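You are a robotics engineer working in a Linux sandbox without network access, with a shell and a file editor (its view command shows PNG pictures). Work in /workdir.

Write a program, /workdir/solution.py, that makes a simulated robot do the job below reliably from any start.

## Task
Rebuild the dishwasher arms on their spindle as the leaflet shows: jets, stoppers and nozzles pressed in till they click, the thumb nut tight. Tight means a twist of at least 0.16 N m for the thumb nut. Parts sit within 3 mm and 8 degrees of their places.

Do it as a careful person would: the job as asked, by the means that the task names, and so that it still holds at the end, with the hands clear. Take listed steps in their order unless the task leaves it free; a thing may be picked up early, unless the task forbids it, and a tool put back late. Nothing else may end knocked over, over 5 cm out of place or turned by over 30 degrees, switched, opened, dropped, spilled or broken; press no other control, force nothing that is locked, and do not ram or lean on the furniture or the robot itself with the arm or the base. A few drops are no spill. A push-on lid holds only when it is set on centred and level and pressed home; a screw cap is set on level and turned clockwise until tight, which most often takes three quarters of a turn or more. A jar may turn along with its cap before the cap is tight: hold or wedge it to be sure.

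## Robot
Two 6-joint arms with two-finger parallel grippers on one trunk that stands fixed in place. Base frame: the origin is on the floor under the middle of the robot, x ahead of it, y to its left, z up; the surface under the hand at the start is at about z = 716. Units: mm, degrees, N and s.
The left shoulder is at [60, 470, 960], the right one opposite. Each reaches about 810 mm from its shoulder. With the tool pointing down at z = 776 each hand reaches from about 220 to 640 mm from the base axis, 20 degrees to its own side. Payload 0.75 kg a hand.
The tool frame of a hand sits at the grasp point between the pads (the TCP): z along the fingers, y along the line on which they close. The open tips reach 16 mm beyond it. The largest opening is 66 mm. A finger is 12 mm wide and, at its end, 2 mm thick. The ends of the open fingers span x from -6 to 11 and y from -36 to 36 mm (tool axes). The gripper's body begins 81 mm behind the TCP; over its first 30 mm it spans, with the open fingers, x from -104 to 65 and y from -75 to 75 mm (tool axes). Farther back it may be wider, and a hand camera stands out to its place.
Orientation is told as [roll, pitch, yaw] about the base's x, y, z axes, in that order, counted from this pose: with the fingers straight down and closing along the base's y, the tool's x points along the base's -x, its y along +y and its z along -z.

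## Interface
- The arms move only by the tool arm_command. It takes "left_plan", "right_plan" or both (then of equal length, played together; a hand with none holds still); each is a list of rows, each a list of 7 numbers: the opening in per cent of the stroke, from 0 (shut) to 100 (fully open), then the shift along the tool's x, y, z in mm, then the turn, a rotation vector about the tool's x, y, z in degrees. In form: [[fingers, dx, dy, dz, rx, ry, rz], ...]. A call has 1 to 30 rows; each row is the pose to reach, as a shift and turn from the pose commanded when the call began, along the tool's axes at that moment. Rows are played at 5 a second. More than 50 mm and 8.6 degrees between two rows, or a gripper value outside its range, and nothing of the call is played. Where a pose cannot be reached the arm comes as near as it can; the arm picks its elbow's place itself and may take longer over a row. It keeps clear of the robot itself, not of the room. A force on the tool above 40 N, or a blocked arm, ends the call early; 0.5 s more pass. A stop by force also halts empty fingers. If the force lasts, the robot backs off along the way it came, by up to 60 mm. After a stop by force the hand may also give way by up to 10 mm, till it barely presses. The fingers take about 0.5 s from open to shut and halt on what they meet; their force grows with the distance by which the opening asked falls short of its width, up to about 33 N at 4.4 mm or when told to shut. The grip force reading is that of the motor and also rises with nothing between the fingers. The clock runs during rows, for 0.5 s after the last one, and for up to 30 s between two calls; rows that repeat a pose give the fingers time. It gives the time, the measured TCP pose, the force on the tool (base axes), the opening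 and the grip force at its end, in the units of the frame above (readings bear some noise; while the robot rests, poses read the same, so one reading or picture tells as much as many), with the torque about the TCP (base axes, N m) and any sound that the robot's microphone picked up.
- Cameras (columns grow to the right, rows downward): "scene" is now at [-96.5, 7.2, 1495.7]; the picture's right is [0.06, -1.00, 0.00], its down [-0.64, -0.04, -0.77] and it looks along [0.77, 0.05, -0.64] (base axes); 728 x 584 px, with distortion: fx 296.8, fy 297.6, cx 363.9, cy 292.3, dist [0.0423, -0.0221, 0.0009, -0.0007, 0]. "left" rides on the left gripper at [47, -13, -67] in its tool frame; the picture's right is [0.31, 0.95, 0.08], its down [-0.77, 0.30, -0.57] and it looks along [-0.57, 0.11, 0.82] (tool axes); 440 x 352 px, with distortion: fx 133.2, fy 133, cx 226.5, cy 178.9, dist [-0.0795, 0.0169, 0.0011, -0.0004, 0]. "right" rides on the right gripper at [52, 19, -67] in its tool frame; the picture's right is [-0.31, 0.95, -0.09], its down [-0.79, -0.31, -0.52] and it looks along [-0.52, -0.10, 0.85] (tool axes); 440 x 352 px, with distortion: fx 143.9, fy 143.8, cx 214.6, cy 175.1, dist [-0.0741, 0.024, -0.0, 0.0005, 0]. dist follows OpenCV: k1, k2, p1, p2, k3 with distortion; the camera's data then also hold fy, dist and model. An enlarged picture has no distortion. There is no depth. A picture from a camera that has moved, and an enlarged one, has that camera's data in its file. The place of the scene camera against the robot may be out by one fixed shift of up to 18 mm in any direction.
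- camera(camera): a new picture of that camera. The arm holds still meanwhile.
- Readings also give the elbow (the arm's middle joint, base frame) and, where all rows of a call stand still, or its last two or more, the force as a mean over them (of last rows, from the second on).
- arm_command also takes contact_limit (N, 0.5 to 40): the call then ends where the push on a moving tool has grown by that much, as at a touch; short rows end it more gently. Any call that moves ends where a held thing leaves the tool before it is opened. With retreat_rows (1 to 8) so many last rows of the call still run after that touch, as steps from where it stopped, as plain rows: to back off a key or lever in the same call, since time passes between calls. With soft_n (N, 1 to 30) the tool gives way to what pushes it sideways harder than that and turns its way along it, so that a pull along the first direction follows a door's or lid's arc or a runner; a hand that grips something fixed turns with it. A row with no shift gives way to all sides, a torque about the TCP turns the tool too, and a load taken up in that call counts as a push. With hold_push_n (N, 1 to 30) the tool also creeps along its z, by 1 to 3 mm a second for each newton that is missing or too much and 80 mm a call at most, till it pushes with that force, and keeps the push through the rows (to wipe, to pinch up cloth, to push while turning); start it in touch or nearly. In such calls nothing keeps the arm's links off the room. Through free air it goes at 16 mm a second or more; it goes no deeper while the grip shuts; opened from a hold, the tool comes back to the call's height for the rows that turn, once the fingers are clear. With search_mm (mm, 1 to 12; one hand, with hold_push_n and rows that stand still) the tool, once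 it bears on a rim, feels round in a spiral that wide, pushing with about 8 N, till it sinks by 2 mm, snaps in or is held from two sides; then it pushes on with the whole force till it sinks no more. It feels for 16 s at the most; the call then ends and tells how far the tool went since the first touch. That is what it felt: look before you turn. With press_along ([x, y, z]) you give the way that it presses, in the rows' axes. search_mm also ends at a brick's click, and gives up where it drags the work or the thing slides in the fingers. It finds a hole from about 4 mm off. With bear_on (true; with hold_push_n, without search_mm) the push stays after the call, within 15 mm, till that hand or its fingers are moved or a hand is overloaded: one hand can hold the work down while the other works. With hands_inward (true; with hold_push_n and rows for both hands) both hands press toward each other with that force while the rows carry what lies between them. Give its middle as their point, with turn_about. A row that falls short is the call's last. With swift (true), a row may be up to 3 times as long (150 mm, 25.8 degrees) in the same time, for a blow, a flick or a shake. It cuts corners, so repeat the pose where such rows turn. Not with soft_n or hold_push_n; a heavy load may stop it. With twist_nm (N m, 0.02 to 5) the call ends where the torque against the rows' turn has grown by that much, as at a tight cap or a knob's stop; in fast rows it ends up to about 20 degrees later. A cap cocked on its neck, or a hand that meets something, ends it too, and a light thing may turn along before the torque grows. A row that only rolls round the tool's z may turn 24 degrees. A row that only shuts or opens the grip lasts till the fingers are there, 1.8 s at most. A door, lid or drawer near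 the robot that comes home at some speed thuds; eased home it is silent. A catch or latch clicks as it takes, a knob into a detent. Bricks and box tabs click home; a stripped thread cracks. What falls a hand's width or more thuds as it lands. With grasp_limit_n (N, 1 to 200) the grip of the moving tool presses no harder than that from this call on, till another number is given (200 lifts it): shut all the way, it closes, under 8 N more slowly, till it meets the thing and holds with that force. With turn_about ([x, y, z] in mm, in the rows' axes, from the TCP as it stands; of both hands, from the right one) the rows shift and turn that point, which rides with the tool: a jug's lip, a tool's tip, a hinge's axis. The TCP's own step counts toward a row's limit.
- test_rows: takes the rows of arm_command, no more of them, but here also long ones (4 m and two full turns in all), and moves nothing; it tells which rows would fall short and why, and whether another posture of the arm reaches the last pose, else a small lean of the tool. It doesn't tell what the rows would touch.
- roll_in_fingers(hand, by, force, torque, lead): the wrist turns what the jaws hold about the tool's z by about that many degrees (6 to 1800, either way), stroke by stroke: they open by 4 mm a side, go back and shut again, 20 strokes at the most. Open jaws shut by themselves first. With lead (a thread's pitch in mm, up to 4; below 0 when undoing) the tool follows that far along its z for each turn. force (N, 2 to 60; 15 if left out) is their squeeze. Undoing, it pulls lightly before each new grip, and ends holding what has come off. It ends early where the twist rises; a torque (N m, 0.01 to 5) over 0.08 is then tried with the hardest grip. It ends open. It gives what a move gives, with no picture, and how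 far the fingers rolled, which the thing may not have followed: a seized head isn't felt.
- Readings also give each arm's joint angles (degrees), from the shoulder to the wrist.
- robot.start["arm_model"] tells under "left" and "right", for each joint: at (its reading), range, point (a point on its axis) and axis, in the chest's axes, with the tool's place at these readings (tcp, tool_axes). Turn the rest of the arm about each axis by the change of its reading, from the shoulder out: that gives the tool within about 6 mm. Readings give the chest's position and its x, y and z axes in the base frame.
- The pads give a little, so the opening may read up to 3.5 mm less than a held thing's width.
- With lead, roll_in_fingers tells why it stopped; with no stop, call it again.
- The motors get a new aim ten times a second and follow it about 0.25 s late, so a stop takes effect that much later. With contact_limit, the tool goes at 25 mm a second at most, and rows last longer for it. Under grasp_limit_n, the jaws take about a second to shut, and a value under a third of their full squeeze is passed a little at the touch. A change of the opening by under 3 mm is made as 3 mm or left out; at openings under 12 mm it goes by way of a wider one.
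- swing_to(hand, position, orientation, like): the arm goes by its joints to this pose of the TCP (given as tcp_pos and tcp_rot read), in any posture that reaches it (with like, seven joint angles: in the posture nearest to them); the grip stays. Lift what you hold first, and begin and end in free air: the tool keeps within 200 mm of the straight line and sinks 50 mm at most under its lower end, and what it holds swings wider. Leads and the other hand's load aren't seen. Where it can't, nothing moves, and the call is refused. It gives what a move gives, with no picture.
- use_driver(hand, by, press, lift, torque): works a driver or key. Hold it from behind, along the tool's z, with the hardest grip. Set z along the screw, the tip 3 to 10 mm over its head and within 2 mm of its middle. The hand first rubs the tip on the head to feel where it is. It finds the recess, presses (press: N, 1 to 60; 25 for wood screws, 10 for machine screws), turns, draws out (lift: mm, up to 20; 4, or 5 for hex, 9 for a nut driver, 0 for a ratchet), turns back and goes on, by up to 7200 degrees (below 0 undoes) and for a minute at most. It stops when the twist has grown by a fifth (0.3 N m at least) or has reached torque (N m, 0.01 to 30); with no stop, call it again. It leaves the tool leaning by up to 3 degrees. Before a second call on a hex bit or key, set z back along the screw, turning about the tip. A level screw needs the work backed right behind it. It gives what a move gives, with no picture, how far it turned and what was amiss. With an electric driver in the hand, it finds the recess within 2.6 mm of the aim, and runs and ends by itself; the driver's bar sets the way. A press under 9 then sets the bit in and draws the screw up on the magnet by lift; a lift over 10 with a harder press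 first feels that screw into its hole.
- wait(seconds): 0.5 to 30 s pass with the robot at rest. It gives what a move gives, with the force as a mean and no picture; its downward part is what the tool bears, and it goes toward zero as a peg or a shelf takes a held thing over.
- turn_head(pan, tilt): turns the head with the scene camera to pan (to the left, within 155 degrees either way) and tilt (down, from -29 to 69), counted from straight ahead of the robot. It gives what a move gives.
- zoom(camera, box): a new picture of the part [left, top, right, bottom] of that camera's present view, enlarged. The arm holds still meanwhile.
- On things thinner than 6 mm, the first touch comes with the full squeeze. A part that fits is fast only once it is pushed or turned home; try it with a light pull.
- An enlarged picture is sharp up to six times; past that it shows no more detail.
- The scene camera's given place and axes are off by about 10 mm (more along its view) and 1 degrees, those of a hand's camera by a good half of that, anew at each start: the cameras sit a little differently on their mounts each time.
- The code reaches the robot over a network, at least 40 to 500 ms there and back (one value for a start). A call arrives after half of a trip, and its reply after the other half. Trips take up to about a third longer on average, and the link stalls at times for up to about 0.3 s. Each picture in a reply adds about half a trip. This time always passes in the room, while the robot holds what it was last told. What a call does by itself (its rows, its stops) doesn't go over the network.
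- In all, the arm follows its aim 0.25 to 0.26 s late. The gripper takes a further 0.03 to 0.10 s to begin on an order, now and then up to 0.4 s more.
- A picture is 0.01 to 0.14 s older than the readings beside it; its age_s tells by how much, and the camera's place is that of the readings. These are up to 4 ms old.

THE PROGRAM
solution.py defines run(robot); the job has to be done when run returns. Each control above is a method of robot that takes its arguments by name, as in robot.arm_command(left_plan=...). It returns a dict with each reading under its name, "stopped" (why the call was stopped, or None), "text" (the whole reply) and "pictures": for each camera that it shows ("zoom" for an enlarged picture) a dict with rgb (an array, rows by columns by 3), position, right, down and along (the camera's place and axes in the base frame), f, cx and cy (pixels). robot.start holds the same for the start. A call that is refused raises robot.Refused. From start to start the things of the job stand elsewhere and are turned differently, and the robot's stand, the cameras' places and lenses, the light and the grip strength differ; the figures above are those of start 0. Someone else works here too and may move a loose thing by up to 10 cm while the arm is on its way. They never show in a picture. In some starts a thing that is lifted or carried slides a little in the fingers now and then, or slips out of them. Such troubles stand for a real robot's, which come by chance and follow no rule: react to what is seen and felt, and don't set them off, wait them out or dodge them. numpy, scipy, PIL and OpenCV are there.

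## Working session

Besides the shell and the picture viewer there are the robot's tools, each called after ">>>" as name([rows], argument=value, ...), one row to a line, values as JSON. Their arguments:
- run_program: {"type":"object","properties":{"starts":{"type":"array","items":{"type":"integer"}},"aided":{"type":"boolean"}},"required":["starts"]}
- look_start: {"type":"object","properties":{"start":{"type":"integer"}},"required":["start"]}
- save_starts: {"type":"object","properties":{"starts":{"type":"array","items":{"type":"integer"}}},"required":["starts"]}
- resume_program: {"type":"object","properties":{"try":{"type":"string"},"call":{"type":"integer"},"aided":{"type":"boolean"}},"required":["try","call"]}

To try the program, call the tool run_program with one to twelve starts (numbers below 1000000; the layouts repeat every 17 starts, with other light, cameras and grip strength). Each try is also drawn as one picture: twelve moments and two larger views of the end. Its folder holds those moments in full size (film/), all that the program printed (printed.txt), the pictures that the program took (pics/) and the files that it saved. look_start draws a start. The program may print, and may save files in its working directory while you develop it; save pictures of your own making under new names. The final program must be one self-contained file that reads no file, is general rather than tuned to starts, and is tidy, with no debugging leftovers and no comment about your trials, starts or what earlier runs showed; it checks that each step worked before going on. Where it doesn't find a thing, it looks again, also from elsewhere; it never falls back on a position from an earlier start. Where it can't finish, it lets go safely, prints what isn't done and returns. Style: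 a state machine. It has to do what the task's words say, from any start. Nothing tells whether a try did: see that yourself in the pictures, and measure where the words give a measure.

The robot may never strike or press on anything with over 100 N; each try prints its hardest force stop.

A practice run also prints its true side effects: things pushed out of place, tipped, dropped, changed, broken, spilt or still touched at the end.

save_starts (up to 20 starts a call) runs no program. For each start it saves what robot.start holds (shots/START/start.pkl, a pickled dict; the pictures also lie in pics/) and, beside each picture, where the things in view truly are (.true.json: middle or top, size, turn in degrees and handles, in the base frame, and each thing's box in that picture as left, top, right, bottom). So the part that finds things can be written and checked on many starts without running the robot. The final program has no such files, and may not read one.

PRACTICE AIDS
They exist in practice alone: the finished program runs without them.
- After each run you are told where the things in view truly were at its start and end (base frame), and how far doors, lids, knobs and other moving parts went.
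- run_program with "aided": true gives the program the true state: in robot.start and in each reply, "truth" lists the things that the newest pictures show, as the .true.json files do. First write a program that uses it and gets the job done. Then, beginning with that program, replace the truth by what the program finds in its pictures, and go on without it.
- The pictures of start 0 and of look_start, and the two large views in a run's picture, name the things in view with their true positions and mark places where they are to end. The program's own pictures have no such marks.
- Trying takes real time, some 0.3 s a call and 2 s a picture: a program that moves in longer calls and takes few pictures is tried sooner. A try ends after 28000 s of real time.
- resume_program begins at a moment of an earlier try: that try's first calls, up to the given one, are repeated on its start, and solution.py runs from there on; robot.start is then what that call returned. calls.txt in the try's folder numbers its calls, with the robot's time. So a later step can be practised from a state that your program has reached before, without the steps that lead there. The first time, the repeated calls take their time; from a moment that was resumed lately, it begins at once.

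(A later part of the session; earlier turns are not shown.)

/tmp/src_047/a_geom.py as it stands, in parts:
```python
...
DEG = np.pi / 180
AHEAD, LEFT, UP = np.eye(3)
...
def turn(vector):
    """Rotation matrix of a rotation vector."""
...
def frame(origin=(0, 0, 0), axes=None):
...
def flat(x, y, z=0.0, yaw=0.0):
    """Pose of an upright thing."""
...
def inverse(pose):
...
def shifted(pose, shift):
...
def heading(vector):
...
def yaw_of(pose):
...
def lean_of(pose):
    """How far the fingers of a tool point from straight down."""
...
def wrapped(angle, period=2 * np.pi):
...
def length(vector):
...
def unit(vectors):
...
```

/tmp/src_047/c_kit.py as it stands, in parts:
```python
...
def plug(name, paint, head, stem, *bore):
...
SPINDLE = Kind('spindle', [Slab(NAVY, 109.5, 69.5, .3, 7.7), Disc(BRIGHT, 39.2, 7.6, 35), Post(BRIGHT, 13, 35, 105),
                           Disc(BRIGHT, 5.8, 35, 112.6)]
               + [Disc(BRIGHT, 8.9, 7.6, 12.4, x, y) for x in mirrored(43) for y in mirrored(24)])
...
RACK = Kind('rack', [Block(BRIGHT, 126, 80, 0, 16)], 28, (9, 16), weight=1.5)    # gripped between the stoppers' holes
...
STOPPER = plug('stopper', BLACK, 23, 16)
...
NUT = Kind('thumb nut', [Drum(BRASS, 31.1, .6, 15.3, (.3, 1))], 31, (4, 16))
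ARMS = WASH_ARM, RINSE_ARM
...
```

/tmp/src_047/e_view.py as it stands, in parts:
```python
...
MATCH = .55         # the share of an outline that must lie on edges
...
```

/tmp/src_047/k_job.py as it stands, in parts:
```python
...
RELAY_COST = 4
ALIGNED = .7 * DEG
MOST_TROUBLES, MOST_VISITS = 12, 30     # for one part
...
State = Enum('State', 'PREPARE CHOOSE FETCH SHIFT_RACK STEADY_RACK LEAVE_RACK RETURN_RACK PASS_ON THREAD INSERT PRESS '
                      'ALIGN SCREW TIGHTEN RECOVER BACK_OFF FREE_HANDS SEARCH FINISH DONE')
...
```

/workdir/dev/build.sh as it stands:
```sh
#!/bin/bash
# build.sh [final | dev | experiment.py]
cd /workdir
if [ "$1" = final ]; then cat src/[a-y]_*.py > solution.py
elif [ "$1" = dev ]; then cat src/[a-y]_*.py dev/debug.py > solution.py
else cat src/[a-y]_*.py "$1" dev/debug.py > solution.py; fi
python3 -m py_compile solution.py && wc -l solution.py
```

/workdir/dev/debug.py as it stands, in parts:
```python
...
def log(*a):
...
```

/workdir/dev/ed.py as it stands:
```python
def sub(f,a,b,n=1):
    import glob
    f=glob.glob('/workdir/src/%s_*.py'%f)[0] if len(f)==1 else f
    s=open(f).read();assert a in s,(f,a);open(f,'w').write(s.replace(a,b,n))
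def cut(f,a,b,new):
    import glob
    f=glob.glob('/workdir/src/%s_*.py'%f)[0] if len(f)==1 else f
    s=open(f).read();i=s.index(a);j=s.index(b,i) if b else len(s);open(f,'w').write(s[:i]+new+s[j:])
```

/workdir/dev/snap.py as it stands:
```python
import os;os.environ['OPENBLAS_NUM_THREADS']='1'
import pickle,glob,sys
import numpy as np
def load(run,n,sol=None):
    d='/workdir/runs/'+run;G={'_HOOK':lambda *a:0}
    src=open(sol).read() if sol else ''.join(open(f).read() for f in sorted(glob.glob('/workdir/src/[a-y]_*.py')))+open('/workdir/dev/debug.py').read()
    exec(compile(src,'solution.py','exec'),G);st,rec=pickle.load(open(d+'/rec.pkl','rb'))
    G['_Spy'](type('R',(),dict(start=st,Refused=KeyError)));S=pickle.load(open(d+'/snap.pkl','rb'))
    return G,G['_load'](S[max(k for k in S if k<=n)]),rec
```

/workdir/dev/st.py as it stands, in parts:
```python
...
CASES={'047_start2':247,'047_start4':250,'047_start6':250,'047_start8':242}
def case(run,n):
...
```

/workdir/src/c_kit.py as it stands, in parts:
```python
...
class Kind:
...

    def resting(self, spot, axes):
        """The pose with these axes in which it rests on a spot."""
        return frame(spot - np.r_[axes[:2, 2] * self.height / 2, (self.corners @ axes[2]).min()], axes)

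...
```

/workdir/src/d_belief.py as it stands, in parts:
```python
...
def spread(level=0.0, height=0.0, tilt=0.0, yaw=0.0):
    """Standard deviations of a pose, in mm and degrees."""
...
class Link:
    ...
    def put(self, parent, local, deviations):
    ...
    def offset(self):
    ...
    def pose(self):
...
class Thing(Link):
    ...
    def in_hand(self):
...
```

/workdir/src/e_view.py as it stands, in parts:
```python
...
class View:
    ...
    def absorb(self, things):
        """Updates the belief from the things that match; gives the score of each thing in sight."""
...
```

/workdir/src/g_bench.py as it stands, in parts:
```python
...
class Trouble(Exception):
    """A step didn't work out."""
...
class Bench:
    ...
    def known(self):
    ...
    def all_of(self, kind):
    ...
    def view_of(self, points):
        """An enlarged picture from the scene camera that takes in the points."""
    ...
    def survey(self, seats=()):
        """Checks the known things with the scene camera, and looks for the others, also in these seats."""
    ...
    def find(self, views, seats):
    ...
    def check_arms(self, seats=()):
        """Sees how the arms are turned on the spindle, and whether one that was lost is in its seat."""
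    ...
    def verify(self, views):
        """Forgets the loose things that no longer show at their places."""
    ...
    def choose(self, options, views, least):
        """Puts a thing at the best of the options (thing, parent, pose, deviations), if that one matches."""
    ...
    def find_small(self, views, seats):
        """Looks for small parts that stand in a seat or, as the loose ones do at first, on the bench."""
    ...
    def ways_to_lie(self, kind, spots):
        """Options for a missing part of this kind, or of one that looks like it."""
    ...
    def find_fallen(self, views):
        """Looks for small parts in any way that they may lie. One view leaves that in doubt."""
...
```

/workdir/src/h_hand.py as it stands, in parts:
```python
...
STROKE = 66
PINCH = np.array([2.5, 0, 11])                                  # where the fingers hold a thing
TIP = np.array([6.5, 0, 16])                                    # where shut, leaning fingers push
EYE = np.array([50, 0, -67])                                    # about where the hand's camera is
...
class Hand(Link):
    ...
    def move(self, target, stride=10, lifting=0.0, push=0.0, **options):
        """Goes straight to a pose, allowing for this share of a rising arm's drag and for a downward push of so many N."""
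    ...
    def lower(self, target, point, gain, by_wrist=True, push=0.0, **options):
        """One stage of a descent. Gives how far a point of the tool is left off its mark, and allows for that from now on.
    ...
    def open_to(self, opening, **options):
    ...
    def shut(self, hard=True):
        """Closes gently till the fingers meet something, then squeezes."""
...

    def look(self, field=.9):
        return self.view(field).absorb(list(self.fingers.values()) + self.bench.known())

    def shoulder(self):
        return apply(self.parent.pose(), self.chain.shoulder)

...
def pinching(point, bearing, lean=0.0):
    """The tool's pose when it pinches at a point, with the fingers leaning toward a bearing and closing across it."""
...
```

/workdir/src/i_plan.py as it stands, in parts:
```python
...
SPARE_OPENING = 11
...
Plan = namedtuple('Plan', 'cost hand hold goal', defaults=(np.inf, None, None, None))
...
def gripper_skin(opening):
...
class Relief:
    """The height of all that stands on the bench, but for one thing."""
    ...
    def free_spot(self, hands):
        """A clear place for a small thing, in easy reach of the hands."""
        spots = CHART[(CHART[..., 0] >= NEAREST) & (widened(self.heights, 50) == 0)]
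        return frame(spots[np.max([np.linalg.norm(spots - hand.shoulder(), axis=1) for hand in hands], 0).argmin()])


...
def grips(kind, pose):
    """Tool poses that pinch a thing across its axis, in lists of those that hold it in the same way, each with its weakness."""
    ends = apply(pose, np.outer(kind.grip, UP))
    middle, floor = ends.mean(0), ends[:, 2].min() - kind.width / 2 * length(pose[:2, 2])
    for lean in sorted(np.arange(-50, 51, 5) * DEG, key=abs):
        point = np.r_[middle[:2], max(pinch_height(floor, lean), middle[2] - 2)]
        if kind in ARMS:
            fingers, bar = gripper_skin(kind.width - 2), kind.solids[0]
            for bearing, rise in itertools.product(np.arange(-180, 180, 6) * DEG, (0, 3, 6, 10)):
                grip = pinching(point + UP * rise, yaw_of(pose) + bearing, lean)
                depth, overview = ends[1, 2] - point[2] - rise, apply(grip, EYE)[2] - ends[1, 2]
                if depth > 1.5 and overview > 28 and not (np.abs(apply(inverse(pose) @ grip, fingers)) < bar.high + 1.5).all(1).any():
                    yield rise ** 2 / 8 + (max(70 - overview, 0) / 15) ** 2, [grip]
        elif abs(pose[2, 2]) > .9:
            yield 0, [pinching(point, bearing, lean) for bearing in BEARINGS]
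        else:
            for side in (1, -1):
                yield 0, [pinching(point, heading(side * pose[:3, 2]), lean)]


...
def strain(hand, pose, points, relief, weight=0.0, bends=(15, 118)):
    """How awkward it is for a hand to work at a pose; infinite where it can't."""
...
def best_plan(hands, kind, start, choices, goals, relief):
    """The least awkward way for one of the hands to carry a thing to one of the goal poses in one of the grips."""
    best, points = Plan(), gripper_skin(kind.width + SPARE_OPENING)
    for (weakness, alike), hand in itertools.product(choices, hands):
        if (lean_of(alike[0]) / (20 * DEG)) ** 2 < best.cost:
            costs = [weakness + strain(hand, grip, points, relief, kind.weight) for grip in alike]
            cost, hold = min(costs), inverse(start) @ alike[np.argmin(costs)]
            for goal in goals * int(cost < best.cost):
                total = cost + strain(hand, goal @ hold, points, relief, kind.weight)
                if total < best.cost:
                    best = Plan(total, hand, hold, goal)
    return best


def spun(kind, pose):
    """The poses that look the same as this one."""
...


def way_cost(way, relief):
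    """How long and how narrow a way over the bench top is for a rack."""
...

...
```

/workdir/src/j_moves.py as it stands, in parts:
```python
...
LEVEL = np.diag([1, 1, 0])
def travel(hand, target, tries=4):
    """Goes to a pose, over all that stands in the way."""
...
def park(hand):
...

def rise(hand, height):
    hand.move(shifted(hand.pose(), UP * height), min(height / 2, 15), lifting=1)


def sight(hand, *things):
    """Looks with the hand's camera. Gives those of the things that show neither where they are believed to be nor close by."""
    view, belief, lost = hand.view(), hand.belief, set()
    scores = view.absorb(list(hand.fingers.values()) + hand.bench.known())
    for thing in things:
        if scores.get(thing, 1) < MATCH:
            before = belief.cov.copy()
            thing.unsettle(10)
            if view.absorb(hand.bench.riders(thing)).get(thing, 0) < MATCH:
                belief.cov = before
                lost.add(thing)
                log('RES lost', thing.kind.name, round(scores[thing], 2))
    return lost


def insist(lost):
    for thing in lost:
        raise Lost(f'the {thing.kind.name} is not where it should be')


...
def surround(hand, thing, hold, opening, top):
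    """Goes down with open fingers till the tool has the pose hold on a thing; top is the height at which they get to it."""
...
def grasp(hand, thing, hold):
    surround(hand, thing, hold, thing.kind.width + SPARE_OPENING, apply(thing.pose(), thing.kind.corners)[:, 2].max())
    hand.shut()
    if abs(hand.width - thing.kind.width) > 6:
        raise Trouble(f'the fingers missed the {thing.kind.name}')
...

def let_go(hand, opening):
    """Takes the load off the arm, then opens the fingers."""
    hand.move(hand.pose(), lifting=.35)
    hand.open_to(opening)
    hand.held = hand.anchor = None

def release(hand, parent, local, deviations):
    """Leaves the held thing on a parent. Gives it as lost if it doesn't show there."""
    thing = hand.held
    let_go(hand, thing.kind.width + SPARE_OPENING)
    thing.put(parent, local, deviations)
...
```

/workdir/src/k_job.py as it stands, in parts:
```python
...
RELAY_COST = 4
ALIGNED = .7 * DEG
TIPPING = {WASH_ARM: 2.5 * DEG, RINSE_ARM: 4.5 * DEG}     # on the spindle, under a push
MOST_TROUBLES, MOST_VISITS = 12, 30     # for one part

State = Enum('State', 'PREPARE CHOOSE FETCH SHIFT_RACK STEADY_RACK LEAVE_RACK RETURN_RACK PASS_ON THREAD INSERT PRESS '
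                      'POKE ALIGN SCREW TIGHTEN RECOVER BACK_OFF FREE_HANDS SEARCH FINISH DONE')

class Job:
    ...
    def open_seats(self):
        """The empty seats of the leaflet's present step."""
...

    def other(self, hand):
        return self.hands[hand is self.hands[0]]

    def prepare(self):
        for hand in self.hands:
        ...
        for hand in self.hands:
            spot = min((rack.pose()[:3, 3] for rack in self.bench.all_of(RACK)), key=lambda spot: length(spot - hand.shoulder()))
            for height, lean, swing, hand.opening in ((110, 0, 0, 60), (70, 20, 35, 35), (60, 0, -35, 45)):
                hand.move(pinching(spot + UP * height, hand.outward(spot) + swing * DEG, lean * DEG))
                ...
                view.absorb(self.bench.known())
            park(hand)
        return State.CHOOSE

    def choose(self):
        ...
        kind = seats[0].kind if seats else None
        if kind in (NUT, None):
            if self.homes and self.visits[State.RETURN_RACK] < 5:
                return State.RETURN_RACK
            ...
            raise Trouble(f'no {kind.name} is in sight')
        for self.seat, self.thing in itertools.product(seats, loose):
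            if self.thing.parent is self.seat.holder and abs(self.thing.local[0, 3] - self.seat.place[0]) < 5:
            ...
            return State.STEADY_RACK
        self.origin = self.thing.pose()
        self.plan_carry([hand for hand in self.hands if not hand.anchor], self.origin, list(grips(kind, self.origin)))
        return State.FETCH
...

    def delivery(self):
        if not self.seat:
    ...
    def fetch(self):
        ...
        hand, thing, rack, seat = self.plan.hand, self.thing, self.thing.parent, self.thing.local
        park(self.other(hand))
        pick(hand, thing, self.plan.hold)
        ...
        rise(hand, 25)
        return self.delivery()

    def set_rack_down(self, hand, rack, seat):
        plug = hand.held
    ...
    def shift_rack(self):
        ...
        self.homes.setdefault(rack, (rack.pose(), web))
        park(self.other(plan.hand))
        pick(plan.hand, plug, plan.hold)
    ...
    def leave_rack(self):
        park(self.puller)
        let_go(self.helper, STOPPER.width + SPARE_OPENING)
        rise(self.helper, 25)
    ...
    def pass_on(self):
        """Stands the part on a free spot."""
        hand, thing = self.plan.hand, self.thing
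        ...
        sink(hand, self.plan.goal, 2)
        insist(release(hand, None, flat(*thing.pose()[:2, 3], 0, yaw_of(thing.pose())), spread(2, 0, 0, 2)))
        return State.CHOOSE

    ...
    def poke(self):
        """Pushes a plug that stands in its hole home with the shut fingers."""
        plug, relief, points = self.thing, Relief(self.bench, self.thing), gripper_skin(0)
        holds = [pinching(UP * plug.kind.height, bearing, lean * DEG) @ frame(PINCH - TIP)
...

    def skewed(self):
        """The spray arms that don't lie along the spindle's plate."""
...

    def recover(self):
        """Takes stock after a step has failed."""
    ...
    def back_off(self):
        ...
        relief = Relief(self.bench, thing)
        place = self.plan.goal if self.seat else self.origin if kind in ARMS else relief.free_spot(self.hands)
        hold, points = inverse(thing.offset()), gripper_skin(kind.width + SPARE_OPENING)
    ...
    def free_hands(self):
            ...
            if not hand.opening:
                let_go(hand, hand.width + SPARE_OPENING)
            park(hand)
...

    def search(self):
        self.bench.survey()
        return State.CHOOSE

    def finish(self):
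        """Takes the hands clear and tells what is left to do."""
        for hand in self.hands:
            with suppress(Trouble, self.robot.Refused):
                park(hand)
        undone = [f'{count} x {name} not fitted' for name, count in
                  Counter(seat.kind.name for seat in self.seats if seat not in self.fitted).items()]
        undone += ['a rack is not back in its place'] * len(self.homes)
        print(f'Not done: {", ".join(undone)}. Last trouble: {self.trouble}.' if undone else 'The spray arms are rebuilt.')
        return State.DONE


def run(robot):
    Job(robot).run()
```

```bash
cd /workdir/dev; python3 - <<'E'
from ed import *
sub('i',"def spun(kind, pose):",'''def easiest(hands, goals, holds, opening, relief):
    """The least awkward way for one of the hands to have one of the holds on one of the goal poses."""
    points = gripper_skin(opening)
    plan = min((Plan(strain(hand, goal @ hold, points, relief), hand, hold, goal)
                for hand, goal, hold in itertools.product(hands, goals, holds)), key=lambda plan: plan.cost)
    if plan.cost == np.inf:
        raise Trouble('a place is out of reach')
    return plan


def spun(kind, pose):''')
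sub('i',"def way_cost(",'''def righting(hands, kind, start, spot, relief):
    """A plan that turns a fallen part a quarter toward upright or, failing that, takes it to a spot with room for that."""
    points, plans = gripper_skin(kind.width + SPARE_OPENING), []
    for (_, alike), hand in itertools.product(grips(kind, start), hands):
        grip = min(alike, key=lambda grip: strain(hand, grip, points, relief))
        quarters = [turn(grip[:3, 1] * side * 90 * DEG) @ start[:3, :3] for side in (-1, 1)] if start[2, 2] < -.7 else [np.eye(3)]
        for axes, lift, fault in [*((axes, lift, lift) for axes in quarters for lift in (0, 6)), (start[:3, :3], 0, 100)]:
            plan = best_plan([hand], kind, start, [(fault, [grip])], spun(kind, kind.resting(spot + UP * lift, axes)), relief)
            plans.append(plan)
    return min(plans, key=lambda plan: plan.cost)


def way_cost(''')
sub('i',"        return frame(spots[np.max([np.linalg.norm(spots - hand.shoulder(), axis=1) for hand in hands], 0).argmin()])","        return spots[np.max([np.linalg.norm(spots - hand.shoulder(), axis=1) for hand in hands], 0).argmin()]")
cut('j',"def rise(hand, height):","def sight(",'''def rise(hand, height):
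    target = shifted(hand.pose(), UP * height)
    try:
        hand.move(target, min(height / 2, 15), lifting=1)
    except Halted:
        hand.move(target, 3, lifting=.5)


def peer_at(hands, spot, distance, leans):
    """Takes a hand to so far from a spot, with its camera on it, and gives the view from there."""
    holds = [pinching((0, 0, 0), bearing, lean * DEG) @ frame(unit(EYE - PINCH) * distance) for bearing in BEARINGS for lean in leans]
    _, hand, hold, goal = easiest(hands, [frame(spot)], holds, STROKE, Relief(hands[0].bench))
    park(hand.other())
    hand.opening = STROKE
    travel(hand, goal @ hold)
    view = hand.view()
    view.absorb(list(hand.fingers.values()) + hand.bench.known())
    return view


''')
sub('j',"""    for thing in lost:
        raise Lost""","""    for thing in lost:
        thing.found = thing.in_hand() or thing.parent is not None and thing.parent.kind is not RACK
        raise Lost""")
cut('h',"    def look(self, field=.9):","    def shoulder(self):",'''    def other(self):
        return next(hand for hand in self.bench.hands if hand is not self)

''')
cut('k',"    def other(self, hand):","    def prepare(self):","")
sub('k',"self.other(hand)","hand.other()",9);sub('k',"self.other(plan.hand)","plan.hand.other()",9)
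sub('k',"""            spot = min((rack.pose()[:3, 3] for rack in self.bench.all_of(RACK)), key=lambda spot: length(spot - hand.shoulder()))
""","""            spot = min((rack.pose()[:3, 3] for rack in self.bench.all_of(RACK)), key=lambda spot: length(spot - hand.shoulder()),
                       default=None)
            if spot is None or length(spot - hand.shoulder()) > 680:
                continue
""")
cut('k',"        if kind in (NUT, None):\n","        for self.seat, self.thing in",'''        if any(thing.doubtful for thing in self.bench.known()):
            return State.INSPECT
        if kind in (NUT, None):
            if self.homes and self.visits[State.RETURN_RACK] < 5:
                return State.RETURN_RACK
            for hand in self.hands:
                park(hand)
            self.bench.check_arms()
        loose = self.loose(kind)
        stuck = [thing for thing in loose if (thing.parent, kind) in self.tight]
        skewed = self.skewed(ALIGNED if kind in (NUT, None) else ASKEW) and self.visits[State.ALIGN] < 12
        if self.helper.anchor and (skewed or not stuck):
            return State.LEAVE_RACK
        if skewed:
            return State.ALIGN
        if not seats:
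            return State.FINISH
        if not loose or not self.bench.spindle.found:
            self.trouble = f'no {(SPINDLE if loose else kind).name} is in sight'
            return State.PEER if self.visits[State.SEARCH] else State.FREE_HANDS
''')
sub('k',"ALIGNED = .7 * DEG","ALIGNED, ASKEW = .7 * DEG, 20 * DEG     # how far the arms may be turned at the end, and before")
cut('k',"        self.origin = self.thing.pose()\n","    def delivery(self):",'''        self.plan_carry()
        return State.FETCH

    def plan_carry(self):
        """Plans to take the part to its seat or, where that is awkward, to a spot from which it is easy."""
        kind, relief = self.thing.kind, Relief(self.bench, self.thing)
        self.origin = start = self.thing.pose()
        hands, spot = [hand for hand in self.hands if not hand.anchor], frame(relief.free_spot(self.hands))
        goals, fitting = spun(kind, self.seat.holder.pose() @ frame(self.seat.place)), axial_grips if kind is NUT else grips
        if start[2, 2] < .9:
            self.plan, self.seat = righting(hands, kind, start, spot[:3, 3], relief), None
        else:
            self.plan = best_plan(hands, kind, start, fitting(kind, start), goals, relief)
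        log('PLAN', kind.name, self.seat.place if self.seat else (0, 0), round(self.plan.cost, 1), self.plan.hand and (self.plan.hand.name, round(lean_of(start @ self.plan.hold) / DEG)))
        if self.seat and self.plan.cost > RELAY_COST and kind not in ARMS:
            first = best_plan(hands, kind, start, grips(kind, start), spun(kind, spot), relief)
            second = best_plan(self.hands, kind, spot, fitting(kind, spot), goals, relief)
            if first.cost + second.cost + RELAY_COST < self.plan.cost:
                self.plan, self.seat = first, None
                log('RELAY', round(first.cost, 1), round(second.cost, 1), first.hand.name, round(lean_of(start @ first.hold) / DEG), spot[:2, 3])
        if not self.plan.hand:
            raise Trouble(f'there is no way to grip the {kind.name}')

''')
sub('k','"""Stands the part on a free spot."""','"""Sets the part down on a free spot."""')
sub('k',"""        insist(release(hand, None, flat(*thing.pose()[:2, 3], 0, yaw_of(thing.pose())), spread(2, 0, 0, 2)))
""","""        place = thing.kind.resting(LEVEL @ thing.kind.spot(thing.pose()), self.plan.goal[:3, :3])
        insist(release(hand, None, place, spread(2, 0, 0, 4)))
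""")
cut('k',"        plug, relief, points = self.thing, Relief","        park(hand.other())\n        hand.opening = 0",'''        plug = self.thing
        holds = [pinching(UP * plug.kind.height, bearing, lean * DEG) @ frame(PINCH - TIP)
                 for bearing in BEARINGS for lean in (10, 20, 30, 40)]
        _, hand, hold, _ = self.plan = easiest(self.hands, [plug.pose()], holds, 0, Relief(self.bench, plug))
''')
sub('k',"easiest(self.hands, [plug.pose()], holds, 0,","easiest(self.free_hands_(), [plug.pose()], holds, 0,")
sub('k',"[hand for hand in self.hands if not hand.anchor], frame(","self.free_hands_(), frame(")
sub('k',"self.free_hands_()","self.idle()",9)
sub('k',"    def prepare(self):",'''    def idle(self):
        return [hand for hand in self.hands if not hand.anchor]

    def prepare(self):''')
cut('k',"    def skewed(self):","    def recover(self):",'''    def skewed(self, limit):
        """The spray arms that are turned from the spindle's plate by more than the limit, and how far."""
        arms = [arm for arm in (self.bench.wash_arm, self.bench.rinse_arm) if arm in self.fitted.values()]
        skews = {arm: wrapped(yaw_of(arm.offset()), np.pi) for arm in arms}
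        return {arm: skew for arm, skew in skews.items() if abs(skew) > limit}

    def align(self):
        """Sweeps an arm's end toward its place and shuts the fingers there, which brings it to their middle."""
        arm, skew = max(self.skewed(0).items(), key=lambda item: abs(item[1]))
        log('RES skew', arm.kind.name, round(skew / DEG, 1))
        end, half, top = arm.kind.solids[0].high
        play, sweep = (np.clip(skew, -most, most) for most in ((STROKE / 2 - half - 5) / end, 25 * DEG))
        grips_on_ends = [pinching((side * (end - 7), 0, top - 5), bearing, lean * DEG)
                         for side in (-1, 1) for bearing in (0, np.pi) for lean in (0, 25)]
        choices = [(0, [arm.pose() @ flat(0, 0, 0, -play) @ grip]) for grip in grips_on_ends]
        start, relief = arm.pose(), Relief(self.bench, arm)
        _, hand, hold, _ = best_plan(self.hands, arm.kind, start, choices, [start @ flat(0, 0, 0, play - sweep)], relief)
        if not hand:
            raise Trouble(f'the {arm.kind.name} cannot be turned')
        park(hand.other())
        surround(hand, arm, hold, STROKE, start[2, 3] + top)
        start = arm.pose()
        for angle in np.linspace(0, play - sweep, int(np.ceil(abs(play - sweep) / (3 * DEG))) + 1)[1:]:
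            hand.lower(start @ flat(0, 0, 0, angle) @ hold, PINCH, .6, by_wrist=False)
        hand.shut(hard=False)
        hand.open_to(STROKE)
        arm.put(arm.parent, arm.offset() @ flat(0, 0, 0, -sweep), spread(.3, .2, .3, 3))
        rise(hand, 40)
        insist(sight(hand, arm))
        return State.CHOOSE

''')
cut('k',"        place = self.plan.goal if self.seat else self.origin","        return self.delivery()\n\n    def free_hands",'''        place = self.plan.goal if self.seat else self.origin if kind in ARMS else frame(relief.free_spot(self.hands))
        self.plan = easiest([hand], spun(kind, place), [inverse(thing.offset())], kind.width + SPARE_OPENING, relief)
''')
sub('k',"""            park(hand)
        return State.SEARCH if""","""            park(hand)
        self.failed = None
        return State.SEARCH if""")
cut('k',"    def search(self):","    def finish(self):",'''    def search(self):
        self.bench.survey(self.open_seats())
        return State.CHOOSE

    def peer(self):
        """Looks for what is missing with a hand's camera, each time farther from where it was last."""
        last = next(thing for thing in self.bench.things if not thing.found).pose()[:3, 3]
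        spots, count = sorted(LOOKOUTS, key=lambda spot: length(spot - last)), self.visits[State.PEER] - 1
        view = peer_at(self.hands, spots[count % len(spots)], 130, (0, 20, 40) if count < len(spots) else (25, 40))
        self.bench.find([view], self.open_seats())
        return State.CHOOSE

    def inspect(self):
        """Makes sure how a fallen part lies, with a hand's camera and the scene camera together."""
        bench = self.bench
        thing = next(thing for thing in bench.known() if thing.doubtful)
        thing.doubtful, spot = False, thing.kind.spot(thing.pose())
        far = bench.view_of(spot + thing.kind.corners)
        views = [far] * int(far.absorb([thing]).get(thing, 0) >= MATCH)
        thing.found = False
        views.append(peer_at(self.hands, spot, 70, (0, 20, 40)))
        thing = bench.choose(bench.ways_to_lie(thing.kind, [spot]), views, FAIR_MATCH)
        log('RES inspected', thing and (thing.kind.name, thing.pose()[:3, 3], thing.pose()[:3, 2]))
        return State.CHOOSE

''')
sub('k',"FREE_HANDS SEARCH FINISH","FREE_HANDS SEARCH PEER INSPECT FINISH")
sub('k',"MOST_TROUBLES, MOST_VISITS = 12, 30 ","LOOKOUTS = np.array(list(itertools.product((280, 460, 640), (-520, -330, -140, 50, 240), [0])))\nMOST_TROUBLES, MOST_VISITS = 12, 45 ")
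sub('i',"    for (weakness, alike), hand in itertools.product(choices, hands):","    for (weakness, alike), hand in itertools.product(choices, hands):")
E
cat > st3.py <<'E'
from st import *
import time
for run,n in CASES.items():
    G,job,views,T=case(run,n);b=job.bench;b.foreign=b.clutter>0
    b.verify(views);miss=[t for t in b.small if not t.found];b.find_small(views,[]);b.find_fallen(views);print(run)
    for t in miss:
        if t.found and t.pose()[2,2]<.9:
            job.thing=t;job.seat=job.seats[0];t0=time.time()
            try:job.plan_carry();p=job.plan;print('  ',t.kind.name[-6:],t.pose()[:2,3].round(),round(t.pose()[2,2],1),round(p.cost,1),p.hand.name,round(G['lean_of'](t.pose()@p.hold)*57.3),round(G['lean_of'](p.goal@p.hold)*57.3),p.goal[:3,3].round(),round(time.time()-t0))
            except G['Trouble']:print('  NO',t.kind.name,t.pose()[:2,3].round())
E
python3 st3.py
```

```text
047_start2
   jet [ 416. -123.] -1.0 15.6 left 45 45 [297. -26.   9.] 1
   jet [530. -82.] 0.0 15.8 left 45 45 [290. -18.   0.] 0
   topper [ 458. -428.] -0.0 17.9 right 45 46 [290. -18.   0.] 1
   topper [ 428. -315.] 0.1 100.1 right 0 0 [281. -25.  11.] 0
   nozzle [ 397. -321.] -1.0 24.8 right 45 45 [297. -26.  14.] 1
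   nozzle [361.  -0.] -0.0 100.8 left 0 0 [294. -28.   7.] 0
047_start4
   jet [523. -83.] -1.0 17.2 left 45 45 [318. -12.   9.] 0
   jet [367. -97.] -1.0 18.0 left 45 45 [310. -12.   9.] 1
   topper [ 461. -385.] -0.0 19.3 right 35 56 [314.  -2.   0.] 0
   nozzle [468.  36.] -1.0 23.2 right 45 45 [318.   8.  14.] 1
   nozzle [ 436. -302.] -1.0 22.7 right 45 45 [304.   4.  13.] 1
   nozzle [ 505. -276.] 0.0 18.7 right 45 43 [314.  -2.   0.] 1
047_start6
  NO spacer bush [697. 134.]
  NO jet [ 526. -157.]
   jet [397.  25.] 0.0 26.9 left 30 59 [290.  -8.   0.] 0
   topper [ 416. -369.] 0.1 18.9 right 40 46 [290.  -8.   0.] 1
  NO stopper [ 530. -191.]
   nozzle [ 387. -415.] -1.0 23.7 right 40 50 [288. -19.  14.] 1
  NO nozzle [533. -49.]
   nozzle [ 442. -116.] 0.0 17.2 left 45 44 [290.  -8.   0.] 0
047_start8
   washer [528.  -8.] -0.0 111.4 left 25 25 [287. -25.  17.] 0
  NO jet [ 550. -309.]
   jet [ 480. -290.] 0.0 103.5 right 0 0 [301. -28.   9.] 0
   topper [504. -50.] -1.0 17.6 left 45 45 [300. -30.  12.] 1
   topper [478.  27.] 0.4 7.7 left 30 37 [290. -26.   0.] 0
   nozzle [ 434. -291.] -1.0 24.7 right 45 45 [298. -33.  14.] 1
  NO nozzle [ 465. -316.]
   nozzle [380.  21.] 0.0 21.7 left 35 55 [290. -26.   0.] 1
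```

```bash
cd /workdir/dev; python3 - <<'E'
from ed import *
sub('c',"    def resting(self, spot, axes):",'''    def across(self, hold):
        """Its size between the fingers of a tool that has this pose on it."""
        return self.height if abs(hold[2, 1]) > .7 else self.width

    def resting(self, spot, axes):''')
sub('i',"""            for side in (1, -1):
                yield 0, [pinching(point, heading(side * pose[:3, 2]), lean)]
""","""            for side in (0, np.pi):
                yield 0, [pinching(point, heading(pose[:3, 2]) + side, lean)]
                yield 3, [pinching(np.r_[kind.spot(pose)[:2], point[2]], heading(pose[:3, 2]) + side + np.pi / 2, lean)]
""")
sub('i',"Tool poses that pinch a thing across its axis, in lists","Tool poses that pinch a thing, in lists")
sub('i',"for (_, alike), hand in itertools.product(grips(kind, start), hands):","for (weakness, alike), hand in itertools.product(grips(kind, start), hands):")
sub('i',"""            plan = best_plan([hand], kind, start, [(fault, [grip])], spun(kind, kind.resting(spot + UP * lift, axes)), relief)
            plans.append(plan)
""","""            goals = spun(kind, kind.resting(spot + UP * lift, axes))
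            plans.append(best_plan([hand], kind, start, [(weakness + fault, [grip])], goals, relief))
""")
sub('i',"    best, points = Plan(), gripper_skin(kind.width + SPARE_OPENING)\n","    best = Plan()\n")
sub('i',"            costs = [weakness + strain(","            points = gripper_skin(kind.across(inverse(start) @ alike[0]) + SPARE_OPENING)\n            costs = [weakness + strain(")
sub('j',"hold, thing.kind.width + SPARE_OPENING, apply","hold, thing.kind.across(hold) + SPARE_OPENING, apply")
sub('j',"abs(hand.width - thing.kind.width)","abs(hand.width - thing.kind.across(hold))")
sub('j',"def let_go(hand, opening):","def let_go(hand):")
sub('j',"    hand.open_to(opening)\n    hand.held","    hand.open_to(hand.width + SPARE_OPENING + 1)\n    hand.held")
sub('j',"let_go(hand, thing.kind.width + SPARE_OPENING)","let_go(hand)")
sub('k',"let_go(self.helper, STOPPER.width + SPARE_OPENING)","let_go(self.helper)")
sub('k',"let_go(hand, hand.width + SPARE_OPENING)","let_go(hand)")
E
python3 st3.py | grep "NO\|start\| 1[0-9][0-9]\.[0-9] "; ./build.sh dev
```

```text
047_start2
   topper [ 428. -315.] 0.1 100.1 right 0 0 [281. -25.  11.] 1
   nozzle [361.  -0.] -0.0 100.8 left 0 0 [294. -28.   7.] 1
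047_start4
047_start6
   r bush [697. 134.] 0.0 132.5 left 50 50 [291. -16.  12.] 0
  NO jet [ 526. -157.]
  NO stopper [ 530. -191.]
  NO nozzle [533. -49.]
047_start8
   washer [528.  -8.] -0.0 111.4 left 25 25 [287. -25.  17.] 0
  NO jet [ 550. -309.]
   jet [ 480. -290.] 0.0 103.5 right 0 0 [301. -28.   9.] 0
   nozzle [ 465. -316.] 0.0 104.9 right 0 0 [301. -25.   7.] 1
2193 solution.py
```

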